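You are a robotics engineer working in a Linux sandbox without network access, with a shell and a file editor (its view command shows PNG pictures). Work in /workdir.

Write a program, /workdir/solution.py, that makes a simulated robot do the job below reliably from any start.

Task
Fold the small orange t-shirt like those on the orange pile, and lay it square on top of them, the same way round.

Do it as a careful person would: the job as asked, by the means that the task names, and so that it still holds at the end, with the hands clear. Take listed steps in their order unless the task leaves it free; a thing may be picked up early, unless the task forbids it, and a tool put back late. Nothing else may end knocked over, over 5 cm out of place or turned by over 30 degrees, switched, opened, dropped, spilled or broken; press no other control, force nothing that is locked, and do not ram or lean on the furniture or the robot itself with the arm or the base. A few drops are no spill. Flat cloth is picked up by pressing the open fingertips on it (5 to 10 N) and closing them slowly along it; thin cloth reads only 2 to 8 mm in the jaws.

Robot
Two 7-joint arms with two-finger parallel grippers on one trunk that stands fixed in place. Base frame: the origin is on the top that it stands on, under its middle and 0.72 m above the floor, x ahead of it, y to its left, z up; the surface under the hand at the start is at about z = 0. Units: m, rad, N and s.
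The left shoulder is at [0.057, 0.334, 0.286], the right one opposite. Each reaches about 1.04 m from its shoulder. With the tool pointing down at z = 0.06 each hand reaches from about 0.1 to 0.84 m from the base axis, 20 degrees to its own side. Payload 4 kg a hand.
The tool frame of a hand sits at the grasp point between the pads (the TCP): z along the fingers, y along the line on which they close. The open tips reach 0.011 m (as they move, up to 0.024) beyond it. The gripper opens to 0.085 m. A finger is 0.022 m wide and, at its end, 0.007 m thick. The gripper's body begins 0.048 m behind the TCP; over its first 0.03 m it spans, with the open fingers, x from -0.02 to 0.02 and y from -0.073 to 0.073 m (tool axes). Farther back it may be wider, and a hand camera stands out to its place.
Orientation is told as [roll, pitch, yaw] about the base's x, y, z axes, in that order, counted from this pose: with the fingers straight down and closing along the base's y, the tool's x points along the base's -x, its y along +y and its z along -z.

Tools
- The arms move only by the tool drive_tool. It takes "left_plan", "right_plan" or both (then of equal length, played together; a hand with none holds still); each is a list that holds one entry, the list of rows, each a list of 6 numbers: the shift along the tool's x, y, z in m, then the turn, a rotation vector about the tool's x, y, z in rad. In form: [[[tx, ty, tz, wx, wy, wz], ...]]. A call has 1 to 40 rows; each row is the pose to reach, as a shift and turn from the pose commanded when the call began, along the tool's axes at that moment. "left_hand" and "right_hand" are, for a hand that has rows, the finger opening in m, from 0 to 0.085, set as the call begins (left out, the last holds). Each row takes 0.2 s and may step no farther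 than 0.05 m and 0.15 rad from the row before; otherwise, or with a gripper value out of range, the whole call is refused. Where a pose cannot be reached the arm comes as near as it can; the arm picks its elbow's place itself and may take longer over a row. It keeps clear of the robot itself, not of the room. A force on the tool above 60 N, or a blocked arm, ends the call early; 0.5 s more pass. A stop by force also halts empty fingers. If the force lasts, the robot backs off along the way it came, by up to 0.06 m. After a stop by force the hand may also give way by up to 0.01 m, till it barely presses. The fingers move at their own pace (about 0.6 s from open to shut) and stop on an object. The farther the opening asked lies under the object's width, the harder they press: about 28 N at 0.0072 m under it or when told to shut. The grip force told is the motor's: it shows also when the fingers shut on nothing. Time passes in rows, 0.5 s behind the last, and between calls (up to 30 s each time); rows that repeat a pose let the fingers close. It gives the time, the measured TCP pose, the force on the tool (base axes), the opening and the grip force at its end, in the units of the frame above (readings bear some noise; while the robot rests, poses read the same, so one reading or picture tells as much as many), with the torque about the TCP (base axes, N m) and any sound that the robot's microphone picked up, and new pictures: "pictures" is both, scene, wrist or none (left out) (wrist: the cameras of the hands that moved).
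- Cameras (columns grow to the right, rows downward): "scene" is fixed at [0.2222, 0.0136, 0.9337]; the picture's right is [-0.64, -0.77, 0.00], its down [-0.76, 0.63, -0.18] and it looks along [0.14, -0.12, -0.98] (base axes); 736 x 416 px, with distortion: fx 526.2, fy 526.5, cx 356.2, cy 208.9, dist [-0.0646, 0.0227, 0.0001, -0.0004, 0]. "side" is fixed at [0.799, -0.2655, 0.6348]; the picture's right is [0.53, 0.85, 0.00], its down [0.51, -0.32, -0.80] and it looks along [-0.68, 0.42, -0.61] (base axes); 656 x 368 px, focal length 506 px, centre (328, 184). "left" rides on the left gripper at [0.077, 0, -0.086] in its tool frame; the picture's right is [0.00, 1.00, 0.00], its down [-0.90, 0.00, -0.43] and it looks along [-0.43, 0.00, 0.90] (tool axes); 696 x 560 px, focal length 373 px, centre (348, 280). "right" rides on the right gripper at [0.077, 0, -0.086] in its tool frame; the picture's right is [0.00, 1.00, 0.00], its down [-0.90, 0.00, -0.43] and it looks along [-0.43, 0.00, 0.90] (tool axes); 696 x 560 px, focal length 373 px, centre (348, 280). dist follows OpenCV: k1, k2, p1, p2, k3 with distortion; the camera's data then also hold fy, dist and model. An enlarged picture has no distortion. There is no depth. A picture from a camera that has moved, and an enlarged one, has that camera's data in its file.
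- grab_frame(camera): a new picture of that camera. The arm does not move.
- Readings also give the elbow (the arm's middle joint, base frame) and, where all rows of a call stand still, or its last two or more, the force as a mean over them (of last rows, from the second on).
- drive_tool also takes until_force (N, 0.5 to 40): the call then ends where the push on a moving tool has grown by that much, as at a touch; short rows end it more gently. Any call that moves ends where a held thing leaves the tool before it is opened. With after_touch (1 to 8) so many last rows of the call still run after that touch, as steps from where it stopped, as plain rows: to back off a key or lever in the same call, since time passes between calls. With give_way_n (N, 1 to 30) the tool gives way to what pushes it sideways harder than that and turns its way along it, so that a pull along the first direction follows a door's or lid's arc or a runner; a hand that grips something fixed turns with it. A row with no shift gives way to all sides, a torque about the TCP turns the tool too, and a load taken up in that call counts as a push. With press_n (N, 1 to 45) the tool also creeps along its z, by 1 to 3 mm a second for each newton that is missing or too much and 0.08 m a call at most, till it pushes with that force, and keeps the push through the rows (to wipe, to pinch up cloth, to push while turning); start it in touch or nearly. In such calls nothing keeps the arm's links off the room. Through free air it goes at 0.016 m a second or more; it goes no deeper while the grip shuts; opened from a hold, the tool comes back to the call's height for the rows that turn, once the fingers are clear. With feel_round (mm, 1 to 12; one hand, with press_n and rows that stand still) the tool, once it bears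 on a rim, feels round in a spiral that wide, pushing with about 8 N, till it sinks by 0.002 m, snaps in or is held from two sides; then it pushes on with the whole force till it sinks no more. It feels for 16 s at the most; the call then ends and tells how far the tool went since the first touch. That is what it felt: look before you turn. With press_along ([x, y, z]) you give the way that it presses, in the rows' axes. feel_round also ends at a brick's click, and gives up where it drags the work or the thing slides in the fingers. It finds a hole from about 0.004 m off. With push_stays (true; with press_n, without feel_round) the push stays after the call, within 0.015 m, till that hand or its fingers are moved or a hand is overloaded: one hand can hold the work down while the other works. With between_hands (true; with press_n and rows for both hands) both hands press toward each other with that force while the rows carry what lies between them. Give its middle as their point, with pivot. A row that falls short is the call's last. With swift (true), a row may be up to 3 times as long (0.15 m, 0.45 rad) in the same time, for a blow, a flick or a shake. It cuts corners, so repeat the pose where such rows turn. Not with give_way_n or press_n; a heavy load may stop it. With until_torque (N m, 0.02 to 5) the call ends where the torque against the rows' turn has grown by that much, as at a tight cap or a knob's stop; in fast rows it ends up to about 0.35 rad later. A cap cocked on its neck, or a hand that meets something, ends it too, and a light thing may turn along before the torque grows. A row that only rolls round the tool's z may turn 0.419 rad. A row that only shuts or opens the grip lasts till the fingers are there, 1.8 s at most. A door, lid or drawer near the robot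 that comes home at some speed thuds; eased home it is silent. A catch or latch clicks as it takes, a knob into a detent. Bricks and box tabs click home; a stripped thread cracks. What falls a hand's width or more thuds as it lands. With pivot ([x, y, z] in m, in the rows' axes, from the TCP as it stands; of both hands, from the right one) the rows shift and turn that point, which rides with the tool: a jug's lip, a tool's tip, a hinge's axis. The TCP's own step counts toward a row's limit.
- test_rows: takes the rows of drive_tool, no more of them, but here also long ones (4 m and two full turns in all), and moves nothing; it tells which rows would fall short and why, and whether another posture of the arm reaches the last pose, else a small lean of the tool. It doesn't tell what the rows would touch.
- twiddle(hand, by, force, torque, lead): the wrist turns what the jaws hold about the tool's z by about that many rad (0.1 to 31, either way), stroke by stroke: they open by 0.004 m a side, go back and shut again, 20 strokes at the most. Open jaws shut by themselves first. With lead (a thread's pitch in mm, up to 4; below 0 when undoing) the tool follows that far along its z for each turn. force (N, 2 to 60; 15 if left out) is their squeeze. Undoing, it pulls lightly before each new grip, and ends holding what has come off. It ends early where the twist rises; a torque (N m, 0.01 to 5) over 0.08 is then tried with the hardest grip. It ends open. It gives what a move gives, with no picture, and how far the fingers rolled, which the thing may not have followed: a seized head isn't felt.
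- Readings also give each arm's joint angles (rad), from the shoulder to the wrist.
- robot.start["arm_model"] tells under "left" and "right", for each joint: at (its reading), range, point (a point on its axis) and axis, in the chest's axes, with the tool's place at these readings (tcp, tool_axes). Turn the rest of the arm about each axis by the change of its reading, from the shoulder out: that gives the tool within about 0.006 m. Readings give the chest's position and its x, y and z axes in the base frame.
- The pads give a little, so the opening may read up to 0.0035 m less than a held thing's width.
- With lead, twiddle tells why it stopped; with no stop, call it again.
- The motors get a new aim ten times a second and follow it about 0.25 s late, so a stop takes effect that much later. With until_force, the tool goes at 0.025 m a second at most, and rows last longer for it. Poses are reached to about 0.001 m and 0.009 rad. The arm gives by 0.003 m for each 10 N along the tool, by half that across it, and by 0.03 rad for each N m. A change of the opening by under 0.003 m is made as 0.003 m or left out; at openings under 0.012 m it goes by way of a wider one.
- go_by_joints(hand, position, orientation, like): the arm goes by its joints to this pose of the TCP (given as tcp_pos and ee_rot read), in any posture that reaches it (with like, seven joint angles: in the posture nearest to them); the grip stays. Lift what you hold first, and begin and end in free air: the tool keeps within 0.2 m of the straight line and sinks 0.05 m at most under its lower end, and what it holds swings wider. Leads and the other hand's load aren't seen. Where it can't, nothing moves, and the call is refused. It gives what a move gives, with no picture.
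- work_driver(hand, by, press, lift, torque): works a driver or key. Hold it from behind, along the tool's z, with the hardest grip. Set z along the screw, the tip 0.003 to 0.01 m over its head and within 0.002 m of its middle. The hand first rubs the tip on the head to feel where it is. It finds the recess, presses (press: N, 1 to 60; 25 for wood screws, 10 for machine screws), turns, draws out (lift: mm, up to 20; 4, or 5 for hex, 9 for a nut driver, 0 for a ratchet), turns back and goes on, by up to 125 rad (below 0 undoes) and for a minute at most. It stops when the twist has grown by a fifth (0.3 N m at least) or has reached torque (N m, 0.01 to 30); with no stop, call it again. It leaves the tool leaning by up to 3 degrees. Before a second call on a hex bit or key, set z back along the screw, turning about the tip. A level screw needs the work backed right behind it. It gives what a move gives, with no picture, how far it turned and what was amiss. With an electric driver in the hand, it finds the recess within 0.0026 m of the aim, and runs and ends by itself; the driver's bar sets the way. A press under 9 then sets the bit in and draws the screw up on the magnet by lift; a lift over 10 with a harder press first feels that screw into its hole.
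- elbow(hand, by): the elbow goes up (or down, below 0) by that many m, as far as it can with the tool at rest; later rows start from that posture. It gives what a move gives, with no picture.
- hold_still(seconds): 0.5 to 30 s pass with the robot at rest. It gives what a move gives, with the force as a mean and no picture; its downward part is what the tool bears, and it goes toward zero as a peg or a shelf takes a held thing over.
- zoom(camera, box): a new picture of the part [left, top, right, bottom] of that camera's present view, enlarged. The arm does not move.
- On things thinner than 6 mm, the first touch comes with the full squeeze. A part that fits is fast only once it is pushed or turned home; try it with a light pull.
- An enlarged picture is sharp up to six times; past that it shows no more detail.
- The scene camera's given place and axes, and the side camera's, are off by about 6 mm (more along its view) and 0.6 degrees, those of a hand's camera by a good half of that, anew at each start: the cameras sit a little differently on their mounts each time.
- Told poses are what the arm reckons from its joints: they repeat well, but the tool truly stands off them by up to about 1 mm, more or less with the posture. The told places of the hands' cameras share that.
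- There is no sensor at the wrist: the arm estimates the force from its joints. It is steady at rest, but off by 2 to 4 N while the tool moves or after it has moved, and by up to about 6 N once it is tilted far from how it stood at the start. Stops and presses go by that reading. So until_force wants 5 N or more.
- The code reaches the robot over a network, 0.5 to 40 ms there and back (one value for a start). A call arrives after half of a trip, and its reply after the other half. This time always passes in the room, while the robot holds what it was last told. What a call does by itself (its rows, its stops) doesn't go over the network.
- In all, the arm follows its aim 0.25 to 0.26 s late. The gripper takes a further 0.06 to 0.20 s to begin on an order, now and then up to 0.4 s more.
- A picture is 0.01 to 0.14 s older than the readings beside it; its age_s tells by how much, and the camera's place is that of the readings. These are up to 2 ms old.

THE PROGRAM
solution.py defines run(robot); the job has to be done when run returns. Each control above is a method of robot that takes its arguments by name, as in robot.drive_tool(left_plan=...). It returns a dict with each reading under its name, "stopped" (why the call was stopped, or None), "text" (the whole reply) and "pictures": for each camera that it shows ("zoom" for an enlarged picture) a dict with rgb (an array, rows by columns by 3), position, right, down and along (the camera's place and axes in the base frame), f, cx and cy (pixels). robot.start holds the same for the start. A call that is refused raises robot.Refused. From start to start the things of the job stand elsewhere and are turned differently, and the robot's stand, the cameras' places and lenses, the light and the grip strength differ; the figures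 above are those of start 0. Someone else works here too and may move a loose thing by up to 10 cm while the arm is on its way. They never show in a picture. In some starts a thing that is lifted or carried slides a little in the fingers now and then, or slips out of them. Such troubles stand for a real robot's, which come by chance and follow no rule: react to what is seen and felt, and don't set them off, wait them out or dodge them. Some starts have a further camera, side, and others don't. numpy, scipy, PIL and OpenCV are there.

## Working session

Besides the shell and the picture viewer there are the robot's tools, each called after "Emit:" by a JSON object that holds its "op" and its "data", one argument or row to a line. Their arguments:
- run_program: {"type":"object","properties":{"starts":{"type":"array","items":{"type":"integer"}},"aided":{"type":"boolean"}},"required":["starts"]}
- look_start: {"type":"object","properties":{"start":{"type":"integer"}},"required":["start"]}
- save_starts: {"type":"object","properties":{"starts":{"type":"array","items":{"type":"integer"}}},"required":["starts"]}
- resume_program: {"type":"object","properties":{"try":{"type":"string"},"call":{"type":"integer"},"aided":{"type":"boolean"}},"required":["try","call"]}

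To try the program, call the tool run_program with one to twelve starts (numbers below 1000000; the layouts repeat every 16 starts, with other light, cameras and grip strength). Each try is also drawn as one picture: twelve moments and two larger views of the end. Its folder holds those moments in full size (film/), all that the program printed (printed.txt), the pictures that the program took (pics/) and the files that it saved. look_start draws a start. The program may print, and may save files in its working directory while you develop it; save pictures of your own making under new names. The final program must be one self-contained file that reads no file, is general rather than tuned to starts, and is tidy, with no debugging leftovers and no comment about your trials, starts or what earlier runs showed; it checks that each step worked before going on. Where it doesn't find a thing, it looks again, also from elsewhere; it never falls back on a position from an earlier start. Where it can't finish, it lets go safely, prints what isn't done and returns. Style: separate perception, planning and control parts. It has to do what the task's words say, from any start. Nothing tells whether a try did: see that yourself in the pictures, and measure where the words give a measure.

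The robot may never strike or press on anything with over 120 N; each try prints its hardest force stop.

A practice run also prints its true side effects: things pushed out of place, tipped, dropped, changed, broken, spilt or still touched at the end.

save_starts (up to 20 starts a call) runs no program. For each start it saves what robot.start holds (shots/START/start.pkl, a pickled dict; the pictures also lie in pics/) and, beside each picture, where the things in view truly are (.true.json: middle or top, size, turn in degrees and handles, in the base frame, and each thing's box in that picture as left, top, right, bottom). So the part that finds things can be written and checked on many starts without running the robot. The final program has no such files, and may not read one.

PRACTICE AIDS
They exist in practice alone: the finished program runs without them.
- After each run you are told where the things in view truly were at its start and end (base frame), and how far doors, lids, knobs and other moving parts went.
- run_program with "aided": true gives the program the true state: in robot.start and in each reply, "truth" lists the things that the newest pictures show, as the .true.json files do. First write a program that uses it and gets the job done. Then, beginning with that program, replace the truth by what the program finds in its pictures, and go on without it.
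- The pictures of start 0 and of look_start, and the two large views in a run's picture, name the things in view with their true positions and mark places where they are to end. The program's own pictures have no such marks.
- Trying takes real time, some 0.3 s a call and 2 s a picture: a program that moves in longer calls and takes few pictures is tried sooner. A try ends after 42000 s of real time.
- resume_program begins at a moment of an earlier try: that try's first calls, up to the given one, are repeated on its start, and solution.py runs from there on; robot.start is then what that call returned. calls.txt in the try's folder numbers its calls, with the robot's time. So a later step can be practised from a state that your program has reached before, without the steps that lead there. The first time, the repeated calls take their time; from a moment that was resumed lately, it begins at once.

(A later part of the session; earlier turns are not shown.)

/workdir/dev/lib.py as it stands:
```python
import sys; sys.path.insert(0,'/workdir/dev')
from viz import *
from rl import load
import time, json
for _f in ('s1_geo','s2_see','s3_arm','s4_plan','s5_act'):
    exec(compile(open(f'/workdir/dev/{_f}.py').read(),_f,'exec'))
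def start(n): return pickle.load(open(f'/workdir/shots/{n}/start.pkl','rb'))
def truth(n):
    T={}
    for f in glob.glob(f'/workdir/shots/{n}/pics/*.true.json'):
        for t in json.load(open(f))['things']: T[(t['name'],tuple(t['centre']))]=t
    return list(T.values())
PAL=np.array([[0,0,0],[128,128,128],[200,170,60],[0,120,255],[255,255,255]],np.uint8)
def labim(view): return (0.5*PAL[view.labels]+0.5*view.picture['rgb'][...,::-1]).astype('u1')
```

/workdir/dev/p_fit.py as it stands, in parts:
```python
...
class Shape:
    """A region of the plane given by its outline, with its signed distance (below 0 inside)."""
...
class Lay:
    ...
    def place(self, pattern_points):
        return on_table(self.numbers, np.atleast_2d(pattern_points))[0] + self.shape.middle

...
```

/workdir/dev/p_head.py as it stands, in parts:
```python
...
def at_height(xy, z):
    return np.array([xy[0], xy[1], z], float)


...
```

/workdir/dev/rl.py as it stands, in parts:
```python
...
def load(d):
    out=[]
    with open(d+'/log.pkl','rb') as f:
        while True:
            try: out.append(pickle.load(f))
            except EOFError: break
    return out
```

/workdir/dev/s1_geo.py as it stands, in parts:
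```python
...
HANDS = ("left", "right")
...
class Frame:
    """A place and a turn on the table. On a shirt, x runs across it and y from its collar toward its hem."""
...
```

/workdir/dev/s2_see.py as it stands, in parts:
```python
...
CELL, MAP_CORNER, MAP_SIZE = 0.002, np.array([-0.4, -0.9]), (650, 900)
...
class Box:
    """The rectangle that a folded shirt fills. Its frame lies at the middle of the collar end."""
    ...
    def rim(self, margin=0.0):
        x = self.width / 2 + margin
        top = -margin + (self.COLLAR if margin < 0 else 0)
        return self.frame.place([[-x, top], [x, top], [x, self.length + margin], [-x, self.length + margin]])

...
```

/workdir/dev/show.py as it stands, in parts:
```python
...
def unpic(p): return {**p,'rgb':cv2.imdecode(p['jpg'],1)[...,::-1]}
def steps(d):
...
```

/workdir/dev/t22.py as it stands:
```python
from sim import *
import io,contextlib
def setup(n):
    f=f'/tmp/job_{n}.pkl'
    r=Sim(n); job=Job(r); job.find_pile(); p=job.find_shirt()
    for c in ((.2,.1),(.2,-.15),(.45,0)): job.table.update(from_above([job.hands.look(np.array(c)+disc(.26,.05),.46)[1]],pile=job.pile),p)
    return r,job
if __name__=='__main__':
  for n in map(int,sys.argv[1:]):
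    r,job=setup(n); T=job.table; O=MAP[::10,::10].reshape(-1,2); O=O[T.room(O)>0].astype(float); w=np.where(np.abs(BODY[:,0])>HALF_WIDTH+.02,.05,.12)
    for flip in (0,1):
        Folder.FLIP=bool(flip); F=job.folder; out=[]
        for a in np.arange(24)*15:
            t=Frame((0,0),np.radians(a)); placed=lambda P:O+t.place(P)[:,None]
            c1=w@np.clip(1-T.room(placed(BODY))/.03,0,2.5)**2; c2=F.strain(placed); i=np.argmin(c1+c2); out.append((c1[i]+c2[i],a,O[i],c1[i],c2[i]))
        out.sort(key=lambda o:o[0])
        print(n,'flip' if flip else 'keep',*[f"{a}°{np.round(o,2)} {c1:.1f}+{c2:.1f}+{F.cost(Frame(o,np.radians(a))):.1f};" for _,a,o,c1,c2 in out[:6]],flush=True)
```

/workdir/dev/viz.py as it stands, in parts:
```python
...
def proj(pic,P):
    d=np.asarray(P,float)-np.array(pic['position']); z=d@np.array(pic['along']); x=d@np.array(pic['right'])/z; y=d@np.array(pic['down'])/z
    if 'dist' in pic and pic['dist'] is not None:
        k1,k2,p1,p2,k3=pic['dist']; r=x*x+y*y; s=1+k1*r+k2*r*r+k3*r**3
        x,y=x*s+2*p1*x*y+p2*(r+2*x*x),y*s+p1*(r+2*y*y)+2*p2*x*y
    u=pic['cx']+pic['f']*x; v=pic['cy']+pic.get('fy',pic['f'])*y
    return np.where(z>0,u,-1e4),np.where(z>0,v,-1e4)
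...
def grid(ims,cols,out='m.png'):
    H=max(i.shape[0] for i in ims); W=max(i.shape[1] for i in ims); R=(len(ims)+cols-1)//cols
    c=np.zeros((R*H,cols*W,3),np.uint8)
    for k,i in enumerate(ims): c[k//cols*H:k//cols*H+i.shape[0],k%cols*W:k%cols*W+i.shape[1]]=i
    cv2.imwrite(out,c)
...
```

```bash
cd /workdir/dev; cat t33.py t34.py t49.py t84.py t68.py t36.py t72.py sq.py tl.py rl.py; for s in 1205 1221 1237 1253 1209 1215; do echo $s; cat ../runs/021_start$s/printed.txt | tail -3; done
```

```text
from t23 import *
from data import states
def job_at(s):
    n=int(s['run'].split('start')[-1]); L=load(s['run']); st=start(n) if os.path.exists(f'/workdir/shots/{n}') else None
    class R: pass
    r=R(); r.start={**[e for e in L if e['kind']=='start'][0]['r'],'pictures':{}}; job=Job(r)
    job.table.update(np.where(np.unpackbits(s['free'])[:650*900].reshape(650,900)>0,TABLE,THING))
    e=[e for e in L if e['kind']=='pile' and e['box']][0]; from types import SimpleNamespace as NS
    job.pile=NS(top=e['top'],print_at=e['print_at'],box=Box(Shape(e['outline']),e['box'][1])); job.find_pile=lambda:None
    job.hands.reading=[e for e in L if e['kind']=='call' and e['n']<=s['n']][-1]['r']; job.angle=s['angle']
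    return job
if __name__=='__main__':
  for s in states(['012*']):
    if s['id'] in sys.argv[1:]:
        job=job_at(s); best=job.planner.best
        def spy(c,j):
            p=best(c,j)
            if not p: [why(job.planner,x.routes,j) for x in c]
            return p
        job.planner.best=spy
        b=Box(s['patch'].shape,job.angle); print(s['id'],'box %.3f %.3f filled %.2f out %.3f'%(b.width,b.length,b.filled,b.sticks_out),b.frame.origin.round(2),np.degrees(b.frame.angle).round())
        name,plan=job.next_fold(s['patch']); print('  ->',name,plan and plan.cost)
"""t34.py dir step: why first_fold refuses"""
from t33 import *
from show import steps
class R: pass
def job_from(d,k):
    S,L=steps(d); s=S[k]; r=R(); r.start={**[e for e in L if e['kind']=='start'][0]['r'],'pictures':{}}; job=Job(r)
    job.table.update(np.where(np.unpackbits(s['free'])[:650*900].reshape(650,900)>0,TABLE,THING))
    e=[e for e in L if e['kind']=='pile' and e['box']][0]; from types import SimpleNamespace as NS
    job.pile=NS(top=e['top'],print_at=e['print_at'],box=Box(Shape(e['outline']),e['box'][1])); job.find_pile=lambda:None
    job.hands.reading=[e for e in L if e['kind']=='call' and e['n']<=s['n']][-1]['r']; job.angle=s['angle']
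    return job,s
if __name__=='__main__':
  for k in map(int,sys.argv[2:]):
    job,s=job_from(sys.argv[1],k); best=job.planner.best
    def spy(c,j,l):
        p=best(c,j,l); print('  plan',p and round(p.cost,1))
        if not p: [why(job.planner,x.routes,j) for x in c]
        return p
    job.planner.best=spy
    sh=Shape(s['outline']); f,m=body_frame(sh,(find_collar(sh),find_hem(sh))); print(k,'misfit %.3f'%m,f and (f.origin.round(2),np.degrees(f.angle).round()))
    if f and m<0.025: [job.folder.side_of(sh,f,k,False) for k in (1,-1)]; print('cost',job.folder.cost(f,SNUG))
"""t49.py batch starts: replans the logged steps with the present code"""
from t34 import *
from types import SimpleNamespace as NS
def replay(d,only=None,verbose=False):
    S,L=steps(d); sites=[]; out=[]; holds=[]; ends=[]; folded=[]
    for k,s in enumerate(S):
        if 'short' not in s or s['short'] in('relay','off'): continue
        if only is None or k in only:
            job,_=job_from(d,k); job.sites=sites; job.holds=list(holds); job.last_ends=ends; job.folded=list(folded); t=time.time()
            if verbose:
                best=job.planner.best
                def spy(c,j,l):
                    p=best(c,j,l); print('  plan',p and round(p.cost,1),len(c))
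                    if not p: [(print('   cand %.1f'%x.cost),why(job.planner,x.routes,j)) for x in sorted(c,key=lambda x:x.cost)[:2]]
                    return p
                job.planner.best=spy
            try: st=job.next_step(NS(shape=Shape(s['outline']),print_at=s['print_at'],whole=True)); new=f"{st.detail if st.name==LAY_OUT else st.name[5:9]} {st.plan.cost:.0f}"
            except Setback as e: new='NONE'; st=None
            sites=job.sites; out.append(f"{k}:{s['short'].replace('fold ','')[:6]} {s['cost']:.0f}>{new}")
            if st and st.name==FOLD_SIDE: folded=job.folded+[st.detail]
        if s['name']==LAY_OUT and 'calls' in s and any(c['args'].get('left_hand')==0 or c['args'].get('right_hand')==0 for c in s['calls']): holds.append(s['short']); ends=[r[-1,:2] for r in s['routes'].values()]
    print(d[-2:],' | '.join(out),'|| sites',*[f"{np.degrees(s.frame.angle):.0f}°{np.round(s.frame.origin,2)} {s.cost:.1f};" for s in sorted(sites,key=lambda s:s.cost)[:2]],len(sites),flush=True)
if __name__=='__main__':
    for n in sys.argv[2:]:
        n,*ks=n.split('.'); replay(f'../runs/{sys.argv[1]}_start{n}',list(map(int,ks)) or None,bool(ks))
"""t84.py out dirs: best sites at the first side fold of each run"""
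from t34 import *
ims=[]
for d in sys.argv[2:]:
    S,L=steps('../runs/'+d); k=next((i for i,s in enumerate(S) if s.get('name')==FOLD_SIDE),len(S)-1)
    job,s=job_from('../runs/'+d,k); t=time.time(); sites=sorted(job.folding_sites(),key=lambda s:s.cost); F=job.folder; out=[]
    for st in sites[:3]:
        f=st.frame; P=[F.side(f,np.array([SLEEVE,SIDE_HEM])*k,F.creases) for k in (1,MIRROR)]+[F.hem(f,SIDES*(F.creases[1]-HEM_MARGIN)+[0,LENGTH+.015]),F.transfer(f,F.length,SIDES*(F.width/2-PACKET_MARGIN)+[0,F.length])]
        out.append('%.0f %s %.1f %s'%(np.degrees(f.angle),f.origin.round(2),st.cost,[p and round(float(p.cost)) for p in P]))
        im=np.repeat((job.table.to_rim>0)[...,None]*np.uint8(160),3,2); px=lambda p:((np.asarray(p)[...,:2]-MAP_CORNER)/CELL)[...,::-1].astype('i4')
        cv2.fillPoly(im,[px(f.place(PATTERN))],(0,120,255)); cv2.polylines(im,[px(job.pile.box.rim())],True,(0,0,255),2)
        for c in ((0,0),(.057,.334),(.057,-.334)): cv2.circle(im,tuple(px(c).tolist()),27,(255,0,0),2)
        im=cv2.resize(np.ascontiguousarray(im[::-1,::-1][130:530,100:800]),None,fx=.36,fy=.36,interpolation=cv2.INTER_AREA); cv2.putText(im,str(int(d.split('start')[1])%16),(3,14),0,.5,(255,255,255),1); ims.append(im)
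    print(int(d.split('start')[1])%16,'%.0fs'%(time.time()-t),len(sites),' | '.join(out),flush=True)
grid(ims,3,sys.argv[1])
"""t68.py batch starts: the stack's box in the pile's frame"""
from t37 import *
mm=lambda v:np.round(1000*np.asarray(v)).astype(int).tolist()
for n in sys.argv[2:]:
    for k,s,S,before,after,pics in transfers(f'../runs/{sys.argv[1]}_start{n}'):
        if not after: continue
        B=Frame(*before['box'][:2]); w,l=before['box'][2:4]; A=Shape(after['outline']); a=Box(A,B.angle); o=B.local(A.outline)
        F,t=pile_frame(after['truth'],before['box'][1]); q=F.local(A.outline)
        print(n,'over collar,fold',mm([-B.local(a.frame.origin)[1],B.local(a.frame.place([0,a.length]))[1]-l]),'extremes in true frame x',mm([q[:,0].min(),q[:,0].max()]),'y',mm([q[:,1].min(),q[:,1].max()]),'pile',mm(np.ptp(F.local(before['outline']),axis=0)),mm([F.local(before['outline'])[:,1].min(),F.local(before['outline'])[:,1].max()]))
print(t)
"""t36.py batch starts...: strip, packet and result on the pile (first transfer)"""
from show import *
def pile_tile(p,before,label,res=.0011,z=.045):
    B=Frame(*before['box'][:2]); w,l=before['box'][2:4]
    return frame_tile(p,Frame(B.place([0,l/2]),B.angle),label,res,z,[[-w/2,-l/2],[w/2,-l/2],[w/2,l/2],[-w/2,l/2]])
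def frame_tile(p,F,label,res=.0011,z=.004,poly=None,size=(.33,.33),dots=()):
    q=unpic(p); H,W=int(size[0]/res),int(size[1]/res); g=np.stack(np.meshgrid(-(np.arange(W)-W/2)*res,(np.arange(H)-H/2)*res),-1)
    u,v=proj(q,at_height(F.place(g),z)); im=cv2.remap(np.ascontiguousarray(q['rgb'][...,::-1]),u.astype('f4'),v.astype('f4'),cv2.INTER_LINEAR)
    px=lambda P:(np.asarray(P)*[-1,1]/res+[W/2,H/2]).astype('i4')
    if poly is not None: cv2.polylines(im,[px(poly)],True,(255,255,0),1)
    for d in dots: cv2.circle(im,tuple(px(F.local(d)).tolist()),3,(0,255,0),-1)
    cv2.putText(im,label,(4,16),0,0.55,(0,0,0),3); cv2.putText(im,label,(4,16),0,0.55,(255,255,255),1); return im
def transfers(d):
    S,L=steps(d); P=[e for e in L if e['kind']=='pile']
    for k,s in enumerate(S):
        if s.get('name')==TRANSFER and 'calls' in s:
            n0=s['calls'][0]['n']; before=[e for e in P if e['n']<n0 and e['box']][-1]; after=[e for e in P if n0<e['n']<=s['calls'][-1]['n']]
            yield k,s,S,before,(after[0] if after else None),[p for e in s['calls'] if after and e['n']<=after[0]['n'] for c,p in e['pics'].items() if c in HANDS]
if __name__=='__main__':
  ims=[]
  for n in sys.argv[2:]:
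    for k,s,S,before,after,pics in transfers(f'../runs/{sys.argv[1]}_start{n}'):
        if not pics: continue
        b=Box(Shape(s['outline']),s['angle']); w=' '.join('%.1f'%(1000*c['r'][h+'_width']) for c in s['calls'] if c['args'].get('left_hand')==0.0 for h in HANDS)
        ims.append(frame_tile(s['pics'][-1],Frame(b.middle,b.frame.angle),f"{n}.{k} {b.width:.3f}x{b.length:.3f}",dots=[r[0,:2] for r in s['routes'].values()]))
        ims.append(pile_tile(pics[-2],before,f"{n} w {w}"))
  grid(ims,6,'/workdir/m.png')
"""t72.py glob: all setbacks with call numbers"""
from show import *
import glob
for d in sorted(glob.glob('../runs/'+sys.argv[1])):
    L=load(d); last=None
    for e in L:
        if e['kind']=='plan': last=e
        if e['kind']=='setback': print(d[-4:],e['n'],last and last['short'],last and round(last.get('cost',0),1),e['text'])
"""sq.py batch n:a-b ...: tiles of these steps"""
from show import *
ims=[]
for a in sys.argv[2:]:
    n,r=a.split(':'); lo,hi=map(int,r.split('-')); S,L=steps(f'../runs/{sys.argv[1]}_start{n}')
    for k in range(lo,min(hi+1,len(S))):
        s=S[k]; sh=Shape(s['outline']); c,h=find_collar(sh),find_hem(sh); f,m=body_frame(sh,(c,h))
        im=tile(s,f"{n}.{k} {s.get('short','').replace('fold ','').replace('the ','').replace('lay it ','')[:8]}{' !' if 'setback' in s else ''}",res=.0024)
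        cv2.putText(im,f"c{c.score:.2f} h{h.score:.2f} m{min(m,1)*1000:.0f} A{sh.area*1000:.0f}{' P' if s['print_at'] is not None else ''}",(3,im.shape[0]-5),0,.45,(0,0,0),3); cv2.putText(im,f"c{c.score:.2f} h{h.score:.2f} m{min(m,1)*1000:.0f} A{sh.area*1000:.0f}{' P' if s['print_at'] is not None else ''}",(3,im.shape[0]-5),0,.45,(255,255,255),1); ims.append(im)
grid(ims,6,'/workdir/m.png')
"""tl.py dir from to: timeline of calls"""
from show import *
d=sys.argv[1]; a,b=int(sys.argv[2]),int(sys.argv[3]); n=0
for e in load(d):
    if e['kind']=='call': n=e['n']
    if not a<=n<=b: continue
    if e['kind']=='call':
        r=e['r']; print(n,e['name'][:5],e['args'].get('hand') or [len(e['args'][k][0]) for k in ('left_plan','right_plan') if k in e['args']],round(r['time_s']),r['stopped'] or '',*[f"{h[0]} {np.round(r[h+'_tcp_pos'],3)} w{r[h+'_width']*1000:.0f}" for h in HANDS],*e['pics'])
    elif e['kind']=='refused': x=e['args']; print('  REFUSED',x.get('hand'),np.round(x.get('position',0),2),e['text'][:200])
    elif e['kind']=='setback': print('  SETBACK',e['text'])
    elif e['kind']=='plan': print('  PLAN',e['short'],round(e.get('cost',0),1))
    elif e['kind']=='pile': print('  PILE',round(e['top'],3),e['box'] and np.round(e['box'][2:],3))
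import pickle
def load(d):
    out=[]
    with open(d+'/log.pkl','rb') as f:
        while True:
            try: out.append(pickle.load(f))
            except EOFError: break
    return out
1205
tip | tip | ends | collar | hem | collar | collar | collar | tip | ends | collar | hem | collar | setback: no hold on the shirt is within reach | setback: no hold on the shirt is within reach | setback: no hold on the shirt is within reach | setback: no hold on the shirt is within reach | setback: no hold on the shirt is within reach | setback: no hold on the shirt is within reach | setback: no hold on the shirt is within reach | setback: no hold on the shirt is within reach | setback: no hold on the shirt is within reach
1221
tip | tip | ends | tip | ends | collar | hem | S | S | H | T | ! print on the pile does not show | p -8 and 16, l 67, o 50, s 9, turned 5 | off | tip | ends | collar | S | S | H | tip | tip | ends | collar | S | S | H | T | p 13 and -26, l -30, o 4, s 7, turned 0 | off | tip
1237
tip | tip | ends | hem | collar | tip | tip | ends | tip | ! cloth slipped from the fingers | tip | ends | collar | hem | collar | ! pinch caught too little cloth | collar | S | S | H | T | p 5 and -11, l 25, o 24, s 8, turned 5 | DONE
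1253
tip | tip | ends | collar | S | ! right arm found no way | S | S | H | T | p -5 and -15, l -11, o 6, s 4, turned 2 | DONE
1209
tip | tip | ends | collar | hem | S | S | H | T | p -19 and 6, l 41, o 25, s 16, turned 2 | off | tip | ends | tip | ends | tip | tip | ends | ! left arm found no way | ends | ! left arm found no way | ends | ! left arm found no way | ends | ! pinch caught too little cloth | tip | ends | collar | collar | S | S | H | T | p -3 and -9, l 6, o 9, s 6, turned 1 | DONE
1215
tip | tip | ends | hem | S | S | H | T | p -7 and -10, l 12, o 16, s 15, turned 2 | off | tip | ends | tip | tip | ends | tip | ends | collar | hem | S | S | H | T | p 9 and -7, l 19, o 18, s 9, turned 0 | DONE
```

```bash
cd /workdir/dev; export OMP_NUM_THREADS=1 OPENBLAS_NUM_THREADS=1; python sq.py 021 1205:0-17; cat t23.py; cat show.py
```

```text
from t22 import *
from show import steps
def real(n):
    """job with the true table map of a logged run where there is one"""
    r,job=setup(n); d=f'/workdir/runs/009_start{n}'
    S=steps(d)[0] if os.path.exists(d) else []
    if S:
        free=np.unpackbits(S[-1]['free'])[:650*900].reshape(650,900)>0; job.table.__init__(); job.table.update(np.where(free,TABLE,THING))
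    return r,job
def why(P,routes,joints):
    st=[P.leaning(dict(zip(routes,ways)),k==0) for k,ways in enumerate(zip(*routes.values()))]
    st=P.rising(st[0])[::-1]+st+P.rising(st[-1]); routes={h:[s[h] for s in st] for h in routes}; rows=in_rows({h:r[:1]+r for h,r in routes.items()}); ch=[]
    for h in routes:
        o=P.options(h,rows[h],joints[h],30); ch.append(o); txt=[]
        for flip in (0,np.pi):
            fl=[w.but(yaw=w.yaw+flip) for w in rows[h]]; q=P.arms[h].postures(fl[0])
            if len(q):
                tr,c=P.arms[h].follow(q,fl); e=P.posture_cost(h,tr)[0]; i=np.argmin(c+e); lim=P.arms[h].limits; room=np.minimum(tr[i]-lim[:,0],lim[:,1]-tr[i]); k,j=np.unravel_index(np.argmin(room),room.shape)
                txt.append(f"{c[i]:.1f}+{e[i]:.1f}+{P.clutter(fl):.1f} q{j+1}:{room.min():.2f}@{k}/{len(fl)}")
        print('   ',h,len(o),txt)
    if all(ch) and len(ch)==2:
        c,g=min(((a[0]+b[0]+crowding(least_gap(*a[3],*b[3]).min()),least_gap(*a[3],*b[3])) for a,b in itertools.product(*ch)),key=lambda x:x[0]); print('    pair %.1f gap %.3f@%d'%(c,g.min(),2*g.argmin()),'lean',[np.round([norm(w.lean) for w in r],1).tolist()[2::3] for r in routes.values()])
if __name__=='__main__':
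    for n,a,o in ((0,0,(.26,-.26)),(0,180,(.28,.24)),(9,0,(.22,-.26)),(2,90,(.52,.1))):
        r,job=real(n); F=job.folder; f=Frame(o,np.radians(a)); pk=Frame(f.place([0,2*F.length]),f.angle+np.pi)
        pl=[F.side(f,np.array([SLEEVE,SIDE_HEM])*s,F.crease) for s in (1,MIRROR)]+[F.chest(f,ACROSS+[0,.024])]
        print(n,a,[p and round(p.cost,1) for p in pl])
        best=job.planner.best; job.planner.best=lambda c,j:[why(job.planner,x.routes,j) for x in c] and None
        F.transfer(pk,F.length,ACROSS+[0,F.length-.008])
    ims=[]
    for n in (15,9,2,5):
        r,job=real(n); im=np.repeat((job.table.to_rim>0)[...,None]*np.uint8(160),3,2); px=lambda p:((np.asarray(p)[...,:2]-MAP_CORNER)/CELL)[...,::-1].astype('i4')
        cv2.polylines(im,[px(job.pile.box.rim())],True,(0,0,255),2); cv2.circle(im,tuple(px(job.pile.box.frame.origin).tolist()),6,(0,0,255),-1)
        for g in np.arange(-.8,.9,.2): cv2.line(im,*map(tuple,px([[g,-.9],[g,.9]]).tolist()),(0,90,0)); cv2.line(im,*map(tuple,px([[-.4,g],[.9,g]]).tolist()),(0,90,0))
        for s in (1,-1): cv2.circle(im,tuple(px([.057,s*.334]).tolist()),20,(255,0,0),2)
        ims.append(cv2.resize(np.ascontiguousarray(im[::-1,::-1][100:600,100:800]),None,fx=.6,fy=.6))
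    grid(ims,4,'/workdir/m.png')
"""show.py out dirs...: one row a run, one tile a step (outline on a rectified picture, with the plan)"""
from lib import *
def unpic(p): return {**p,'rgb':cv2.imdecode(p['jpg'],1)[...,::-1]}
def steps(d):
    L=load(d); out=[]; pics=[]
    for e in L:
        if e['kind']=='call':
            for c,p in e['pics'].items():
                if c in HANDS: pics.append(p)
            if out and 'name' in out[-1]: out[-1].setdefault('calls',[]).append(e)
        if e['kind']=='seen': out.append({**e,'pics':pics[-3:]})
        if e['kind']=='plan': out[-1].update(e)
        if e['kind']=='setback' and out: out[-1]['setback']=e['text']
    return out,L
def tile(s,label,res=0.0028,size=(0.64,0.64),plan=True):
    o=s['outline']; c=(o.min(0)+o.max(0))/2
    best=min(s['pics'][::-1],key=lambda p:-np.mean([(u>0)&(u<696)&(v>0)&(v<560) for u,v in [proj(p,at_height(o,0))]])-0.3*(p is s['pics'][-1])*0+0.02*(s['pics'][::-1].index(p) if False else [id(q) for q in s['pics'][::-1]].index(id(p))))
    im=top(unpic(best),s.get('truth') if plan else None,c,size,res,label=label); H,W=im.shape[:2]
    px=lambda p:np.stack([W/2-(np.asarray(p)[...,1]-c[1])/res,H/2-(np.asarray(p)[...,0]-c[0])/res],-1).astype('i4')
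    if plan:
        cv2.polylines(im,[px(o)],True,(255,255,0),1)
        for h,rt in s.get('routes',{}).items():
            col=(0,255,0) if h=='left' else (255,0,255); cv2.polylines(im,[px(rt[:,:2])],False,col,1); cv2.circle(im,tuple(px(rt[0,:2]).tolist()),4,col,-1)
    return im
if __name__=='__main__':
    rows=[]
    for d in sys.argv[1:]:
        S,L=steps(d); n=d.split('start')[-1][-6:]
        rows.append([tile(s,f"{n}.{k} {s.get('short',s.get('name','')).replace('fold ','').replace('the ','').replace('lay it ','')[:8]}{' !' if 'setback' in s else ''}") for k,s in enumerate(S)])
    C=min(8,max(map(len,rows))); ims=[]
    for r in rows: ims+=r+[r[0]*0]*(-len(r)%C)
    grid(ims,C,'/workdir/m.png')
```

View /workdir/m.png

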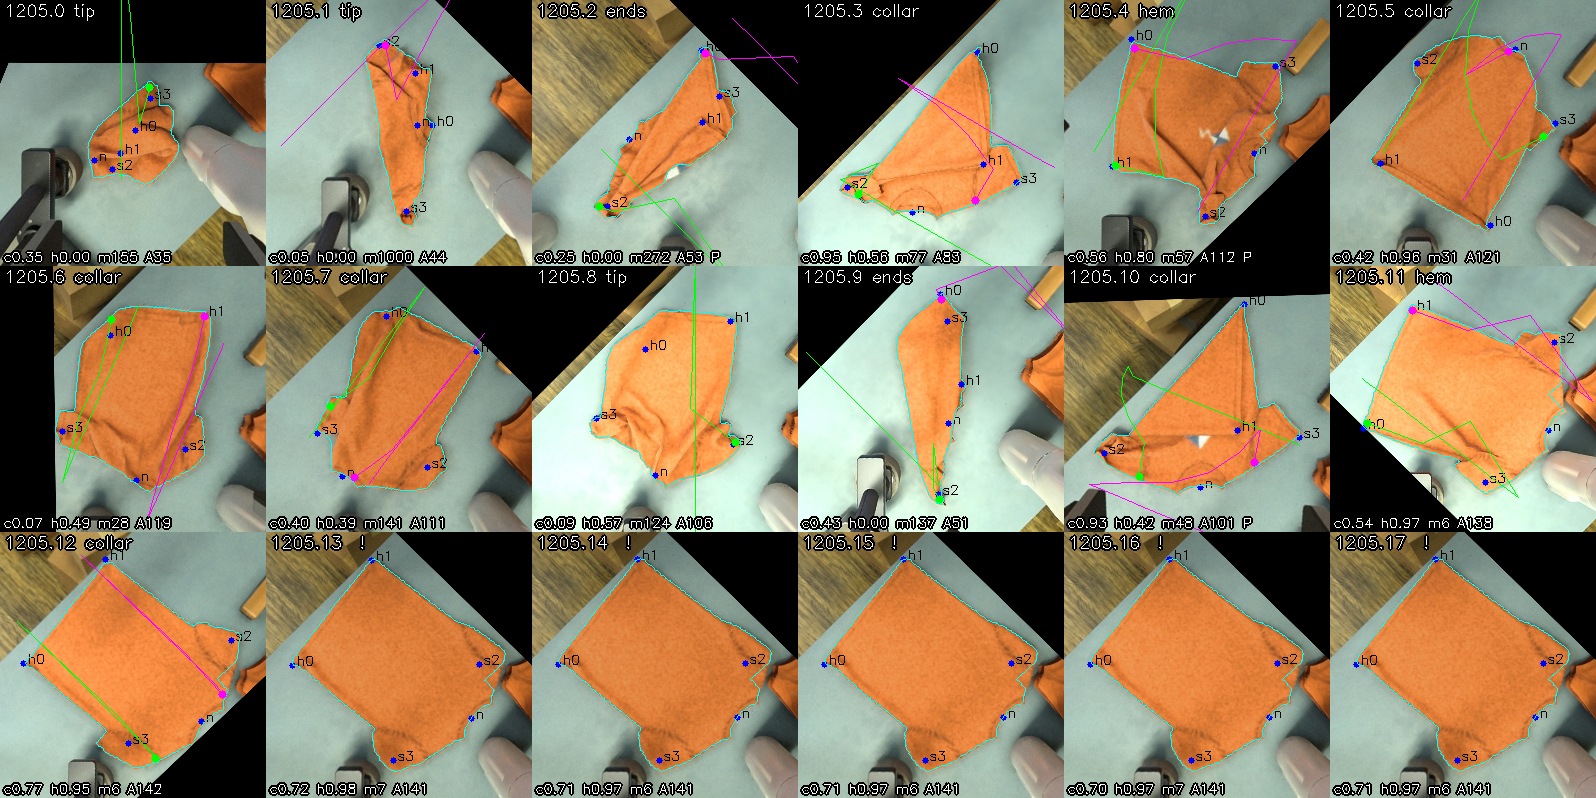

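```bash
cd /workdir/dev; export OMP_NUM_THREADS=1 OPENBLAS_NUM_THREADS=1; python t34.py ../runs/021_start1205 11 12 13; cat > t85.py <<'E'
"""t85.py batch starts: every pile measurement against the truth"""
from show import *
for n in sys.argv[2:]:
    L=load(f'../runs/{sys.argv[1]}_start{n}')
    for e in L:
        if e['kind']=='pile':
            t=[x for x in (e['truth'] or []) if 'pile' in str(x.get('name'))] if isinstance(e['truth'],list) else e['truth']
            b=e['box']
            print(n,e['n'],'top %.3f'%e['top'],b and ('mid %s ang %.0f %.3f x %.3f out %.3f'%(Frame(*b[:2]).place([0,b[3]/2]).round(3),np.degrees(b[1]),b[2],b[3],b[4])),'print',e['print_at'].round(3),[(x['name'],x.get('middle',x.get('top')),x.get('turn')) for x in t][:1])
E
python t85.py 021 1205 1221 1237 1253
```

```text
11 misfit 0.006 (array([ 0.15, -0.31]), np.float64(-22.0))
  plan 0.6
  plan 3.0
  plan 1.6
  plan None
    left 12 ['0.2+11.9+4.2 q4:0.17@6/37', '0.2+11.9+4.2 q4:0.17@6/37']
    right 0 ['0.5+0.0+54.2 q4:0.11@28/37', '0.5+0.0+54.2 q4:0.11@28/37']
    right 12 ['0.6+3.5+1.8 q4:0.08@23/39', '0.6+3.5+1.8 q4:0.09@23/39']
    left 0 ['0.0+0.0+51.9 q6:0.37@32/39', '0.0+1.1+51.9 q7:0.26@2/39']
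  plan None
    left 12 ['0.4+13.1+2.6 q4:0.13@6/37', '0.4+13.1+2.6 q4:0.13@6/37']
    right 0 ['0.4+0.0+45.2 q4:0.12@29/37', '0.4+0.0+45.2 q4:0.12@29/37']
    right 12 ['0.6+3.9+2.0 q4:0.08@24/39', '0.6+3.9+2.0 q4:0.09@24/39']
    left 12 ['0.0+0.0+26.3 q6:0.33@32/39', '0.0+0.4+26.3 q6:0.33@32/39']
    pair 33.0 gap 0.025@28 lean [[0.1, 0.1, 0.7, 0.7], [0.1, 0.1, 0.1, 0.1]]
  plan None
    left 12 ['0.3+13.4+7.3 q4:0.15@6/37', '0.3+13.4+7.3 q4:0.15@6/37']
    right 0 ['0.5+0.0+77.4 q4:0.11@24/37', '0.5+0.0+77.4 q4:0.11@23/37']
    right 12 ['0.6+2.8+2.6 q4:0.09@26/39', '0.5+2.8+2.6 q4:0.10@26/39']
    left 0 ['0.0+0.0+77.4 q6:0.34@32/39', '0.0+0.2+77.4 q7:0.28@2/39']
cost inf
12 misfit 0.006 (array([ 0.13, -0.28]), np.float64(-39.0))
  plan None
    left 0 ['0.0+0.2+479.9 q4:0.38@0/26', '0.0+0.2+479.9 q4:0.38@0/26']
    right 0 ['0.0+0.0+3545.7 q7:0.34@19/26', '0.0+0.0+3545.7 q6:0.66@0/26']
    right 0 ['0.5+0.0+479.9 q4:0.10@14/23', '0.5+0.0+479.9 q4:0.10@14/23']
    left 0 ['0.0+0.0+3545.7 q6:0.60@0/23', '0.0+0.0+3545.7 q6:0.60@1/23']
  plan None
    left 12 ['0.0+13.1+3.6 q7:0.44@5/24', '0.0+13.1+3.6 q4:0.56@10/24']
    right 0 ['0.0+0.0+459.4 q4:0.85@18/24', '0.0+0.0+459.4 q7:0.33@23/24']
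    right 0 ['34.1+68.9+3.4 q4:0.02@3/24', '33.9+68.1+3.4 q4:0.02@3/24']
    left 0 ['0.2+0.0+459.4 q4:0.17@5/24', '0.2+0.0+459.4 q4:0.18@5/24']
  plan None
    left 6 ['0.0+0.0+0.0 q4:0.49@6/39', '0.0+68.8+0.0 q7:0.36@38/39']
    right 0 ['0.1+0.0+37.8 q4:0.21@29/39', '0.1+0.0+37.8 q4:0.21@29/39']
    left 6 ['0.0+0.0+0.0 q4:0.52@6/40', '0.0+82.3+0.0 q7:0.26@32/40']
    right 0 ['0.1+0.0+81.6 q4:0.22@31/40', '0.1+0.0+81.6 q4:0.22@31/40']
    right 12 ['0.7+3.1+0.0 q4:0.08@26/42', '0.7+0.0+0.0 q4:0.08@26/42']
    left 0 ['0.0+0.8+37.8 q7:0.26@22/42', '0.0+0.3+37.8 q6:0.58@18/42']
    right 12 ['1.7+5.7+0.0 q7:0.02@31/44', '0.7+0.0+0.0 q4:0.07@32/44']
    left 0 ['0.2+0.7+81.6 q7:0.17@23/44', '0.0+0.3+81.6 q6:0.61@19/44']
cost inf
13 misfit 0.007 (array([ 0.14, -0.28]), np.float64(-38.0))
  plan None
    left 0 ['0.0+0.0+1586.6 q4:0.51@1/22', '0.0+0.0+1586.6 q4:0.52@1/22']
    right 0 ['0.0+0.0+1511.6 q7:0.31@15/22', '0.0+0.0+1511.6 q4:0.77@16/22']
    right 0 ['0.5+0.0+1586.6 q4:0.10@15/21', '0.5+0.0+1586.6 q4:0.11@15/21']
    left 0 ['0.0+0.0+1511.6 q6:0.64@0/21', '0.0+0.0+1511.6 q6:0.69@0/21']
  plan None
    left 0 ['0.0+2.5+9376.4 q7:0.46@5/26', '0.0+2.2+9376.4 q4:0.55@13/26']
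    right 0 ['0.0+0.0+7369.8 q4:0.73@20/26', '0.0+0.0+7369.8 q7:0.56@25/26']
    right 0 ['1.0+6.7+9376.4 q4:0.02@5/24', '1.0+5.2+9376.4 q4:0.02@5/24']
    left 0 ['0.2+0.0+7369.8 q4:0.18@5/24', '0.2+0.0+7369.8 q4:0.19@5/24']
  plan None
    left 0 ['0.0+0.0+3913.8 q4:0.49@6/39', '0.0+68.8+3913.8 q7:0.36@38/39']
    right 0 ['0.1+0.0+1169.8 q4:0.21@29/39', '0.1+0.0+1169.8 q4:0.21@29/39']
    left 0 ['0.0+0.0+4235.2 q4:0.52@6/40', '0.0+82.3+4235.2 q7:0.27@32/40']
    right 0 ['0.1+0.0+1003.4 q4:0.22@31/40', '0.1+0.0+1003.4 q4:0.22@31/40']
    right 0 ['1.1+2.6+3913.8 q4:0.08@27/43', '0.6+0.0+3913.8 q4:0.08@27/43']
    left 0 ['0.0+0.8+1173.3 q7:0.26@23/43', '0.0+0.3+1173.3 q6:0.57@19/43']
    right 0 ['1.7+6.8+4235.2 q7:0.02@42/44', '0.7+0.0+4235.2 q4:0.07@32/44']
    left 0 ['0.1+0.8+1005.9 q7:0.24@23/44', '0.0+0.3+1005.9 q6:0.60@19/44']
cost inf
1205 5 top 0.042 mid [ 0.224 -0.462] ang -227 0.181 x 0.219 out 0.004 print [ 0.19  -0.491] []
1221 5 top 0.010 mid [ 0.219 -0.469] ang -227 0.192 x 0.237 out 0.003 print [ 0.187 -0.497] []
1221 14 top 0.036 mid [ 0.223 -0.464] ang -227 0.178 x 0.221 out 0.003 print [ 0.192 -0.491] []
1221 141 top 0.035 None print [ 0.191 -0.488] []
1221 151 top 0.035 None print [ 0.191 -0.489] []
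1221 155 top 0.035 None print [ 0.191 -0.489] []
1221 159 top 0.036 mid [ 0.224 -0.462] ang -227 0.180 x 0.227 out 0.003 print [ 0.193 -0.488] []
1221 177 top 0.023 mid [ 0.214 -0.472] ang -222 0.200 x 0.273 out 0.008 print [ 0.198 -0.494] []
1221 256 top 0.040 mid [ 0.219 -0.464] ang -227 0.180 x 0.223 out 0.003 print [ 0.189 -0.489] []
1221 341 top 0.036 None print [ 0.191 -0.488] []
1221 345 top 0.036 mid [ 0.221 -0.463] ang -227 0.182 x 0.223 out 0.003 print [ 0.191 -0.488] []
1221 358 top 0.160 None print [ 0.212 -0.451] []
1237 5 top 0.026 mid [ 0.223 -0.464] ang -227 0.183 x 0.222 out 0.004 print [ 0.193 -0.49 ] []
1237 220 top 0.032 mid [ 0.219 -0.467] ang -226 0.180 x 0.219 out 0.004 print [ 0.191 -0.493] []
1237 233 top 0.057 mid [ 0.218 -0.456] ang -221 0.190 x 0.228 out 0.008 print [ 0.207 -0.471] []
1253 5 top 0.033 mid [ 0.221 -0.469] ang -227 0.183 x 0.221 out 0.004 print [ 0.191 -0.493] []
1253 109 top 0.035 mid [ 0.22  -0.467] ang -227 0.181 x 0.221 out 0.004 print [ 0.19  -0.493] []
1253 122 top 0.104 mid [ 0.228 -0.455] ang -225 0.164 x 0.209 out 0.004 print [ 0.216 -0.477] []
```

```bash
cd /workdir/dev; export OMP_NUM_THREADS=1 OPENBLAS_NUM_THREADS=1; cat > t86.py <<'E'
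"""t86.py batch n:a-b: the table map at these steps"""
from show import *
ims=[]
for a in sys.argv[2:]:
    n,r=a.split(':'); ks=map(int,r.split(',')); S,L=steps(f'../runs/{sys.argv[1]}_start{n}')
    e=[e for e in L if e['kind']=='pile' and e['box']][0]; box=Box(Shape(e['outline']),e['box'][1])
    for k in ks:
        s=S[k]; free=np.unpackbits(s['free'])[:650*900].reshape(650,900)>0
        im=np.repeat(free[...,None]*np.uint8(160),3,2); px=lambda p:((np.asarray(p)[...,:2]-MAP_CORNER)/CELL)[...,::-1].astype('i4')
        cv2.polylines(im,[px(s['outline'])],True,(0,120,255),2); cv2.polylines(im,[px(box.rim())],True,(0,0,255),2)
        for c in ((0,0),(.057,.334),(.057,-.334)): cv2.circle(im,tuple(px(c).tolist()),27,(255,0,0),2)
        im=cv2.resize(np.ascontiguousarray(im[::-1,::-1][60:650,100:900]),None,fx=.5,fy=.5,interpolation=cv2.INTER_AREA); cv2.putText(im,f'{n}.{k}',(3,14),0,.5,(255,255,255),1); ims.append(im)
grid(ims,4,'/workdir/m.png')
E
python t86.py 021 1205:0,3,8,11,12,13,14,17 1221:0,10 1237:0,15
```

```text
(no output)
```

View /workdir/m.png

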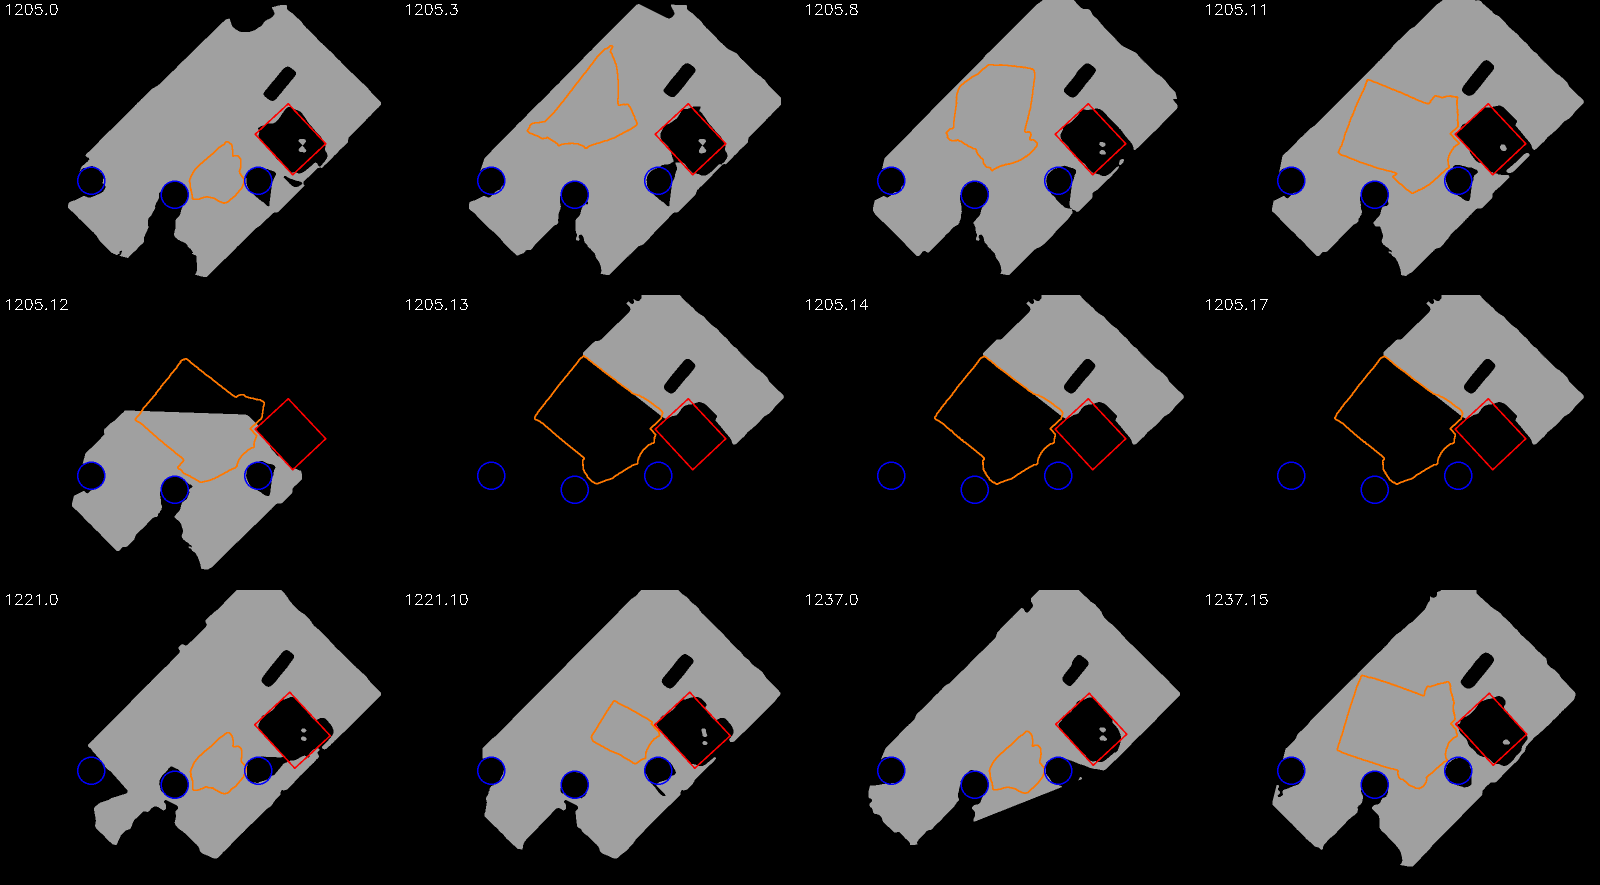

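```bash
cd /workdir/dev; export OMP_NUM_THREADS=1 OPENBLAS_NUM_THREADS=1; cat > t87.py <<'E'
"""t87.py batch n:call ...: the two views of a pile measurement"""
from show import *
ims=[]
for a in sys.argv[2:]:
    n,r=a.split(':'); L=load(f'../runs/{sys.argv[1]}_start{n}')
    for k in map(int,r.split(',')):
        e=[e for e in L if e['kind']=='pile' and e['n']==k][0]
        pics=[p for c in L if c['kind']=='call' and c['n']<=k for h,p in c['pics'].items() if h in HANDS][-2:]
        print(n,k,'top %.3f'%e['top'],[np.round(p['position'],3).tolist() for p in pics],[np.round(p['along'],2).tolist() for p in pics],[round(p.get('age_s',0),2) for p in pics])
        for p in pics:
            im=np.ascontiguousarray(unpic(p)['rgb'][...,::-1]); u,v=proj(p,at_height(e['outline'],e['top']-.01)); cv2.polylines(im,[np.c_[u,v].astype('i4')],True,(255,255,0),1)
            cv2.putText(im,f"{n}.{k} {e['top']:.3f}",(5,25),0,.9,(255,255,255),2); ims.append(cv2.resize(im,None,fx=.57,fy=.57,interpolation=cv2.INTER_AREA))
grid(ims,4,'/workdir/m.png')
E
python t87.py 021 1221:5,141,177,358 1253:122 1237:233
```

```text
1221 5 top 0.010 [[0.209, -0.393, 0.431], [0.339, -0.393, 0.431]] [[0.0, 0.09, -1.0], [0.0, 0.09, -1.0]] [0.03, 0.04]
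1221 141 top 0.035 [[0.168, -0.408, 0.409], [0.261, -0.316, 0.409]] [[0.3, -0.3, -0.9], [0.3, -0.3, -0.9]] [0.03, 0.05]
1221 177 top 0.023 [[0.261, -0.375, 0.429], [0.39, -0.375, 0.429]] [[-0.0, 0.15, -0.99], [-0.0, 0.14, -0.99]] [0.02, 0.04]
1221 358 top 0.160 [[0.202, -0.396, 0.431], [0.331, -0.396, 0.431]] [[0.0, 0.08, -1.0], [0.0, 0.08, -1.0]] [0.04, 0.05]
1253 122 top 0.104 [[0.211, -0.397, 0.43], [0.341, -0.397, 0.43]] [[-0.0, 0.09, -1.0], [-0.0, 0.09, -1.0]] [0.05, 0.03]
1237 233 top 0.057 [[0.164, -0.411, 0.41], [0.255, -0.32, 0.41]] [[0.31, -0.31, -0.9], [0.31, -0.31, -0.9]] [0.11, 0.09]
```

View /workdir/m.png

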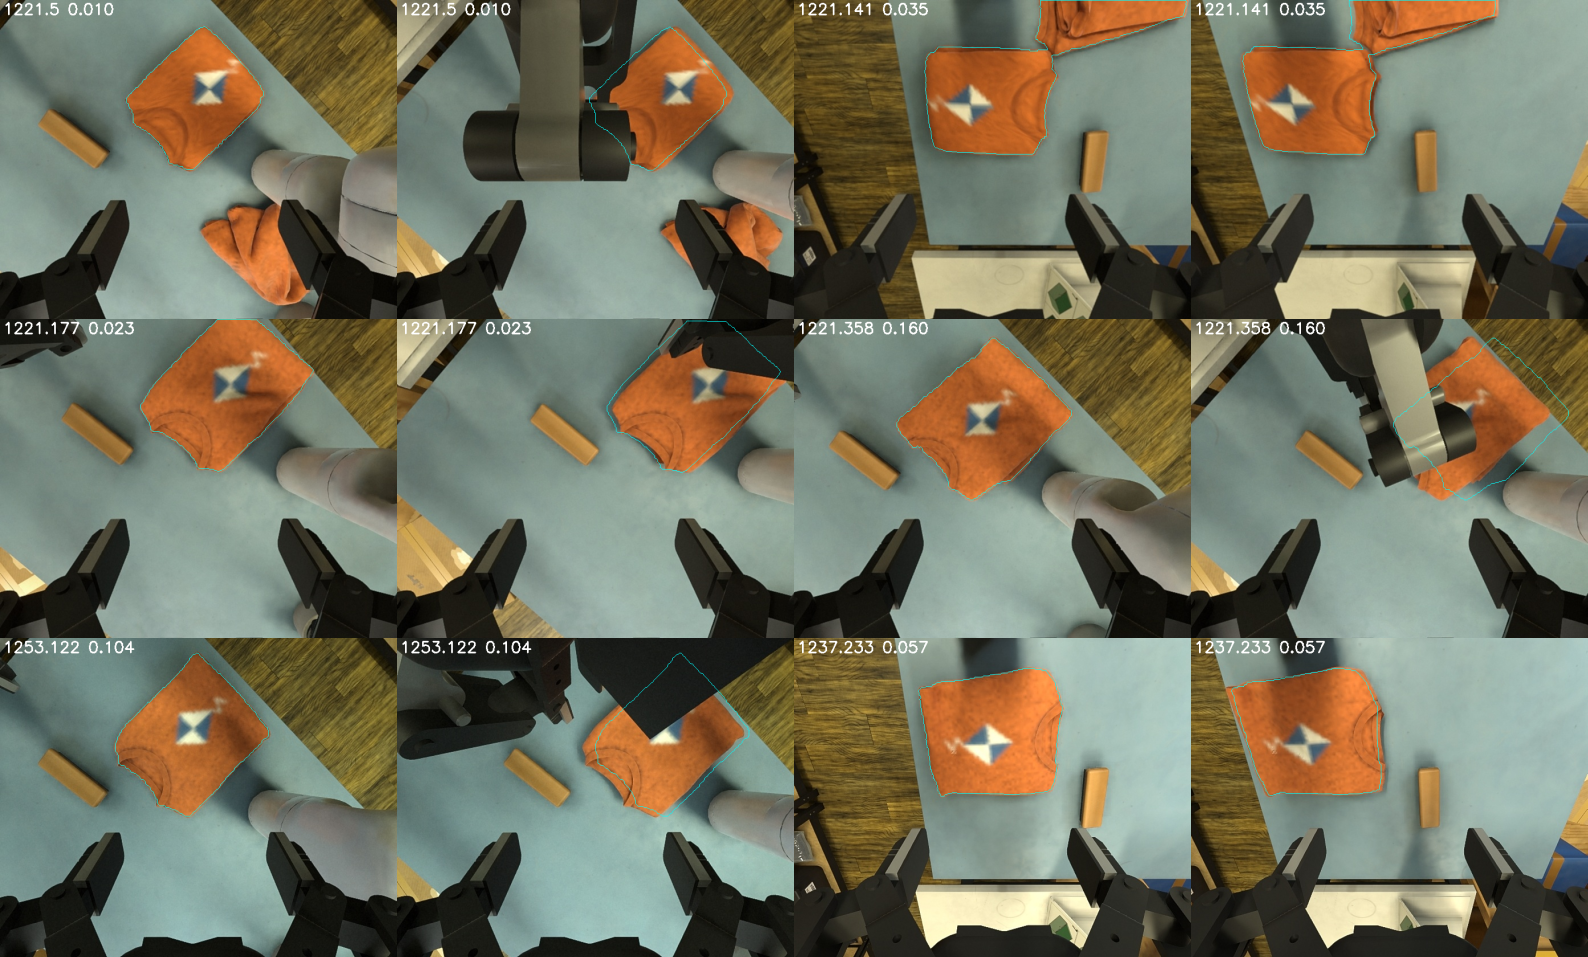

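```bash
cd /workdir/dev; export OMP_NUM_THREADS=1 OPENBLAS_NUM_THREADS=1; python sq.py 021 1221:7-10 1221:14-19 1221:22-25 1209:15-22 1237:12-15
```

```text
(no output)
```

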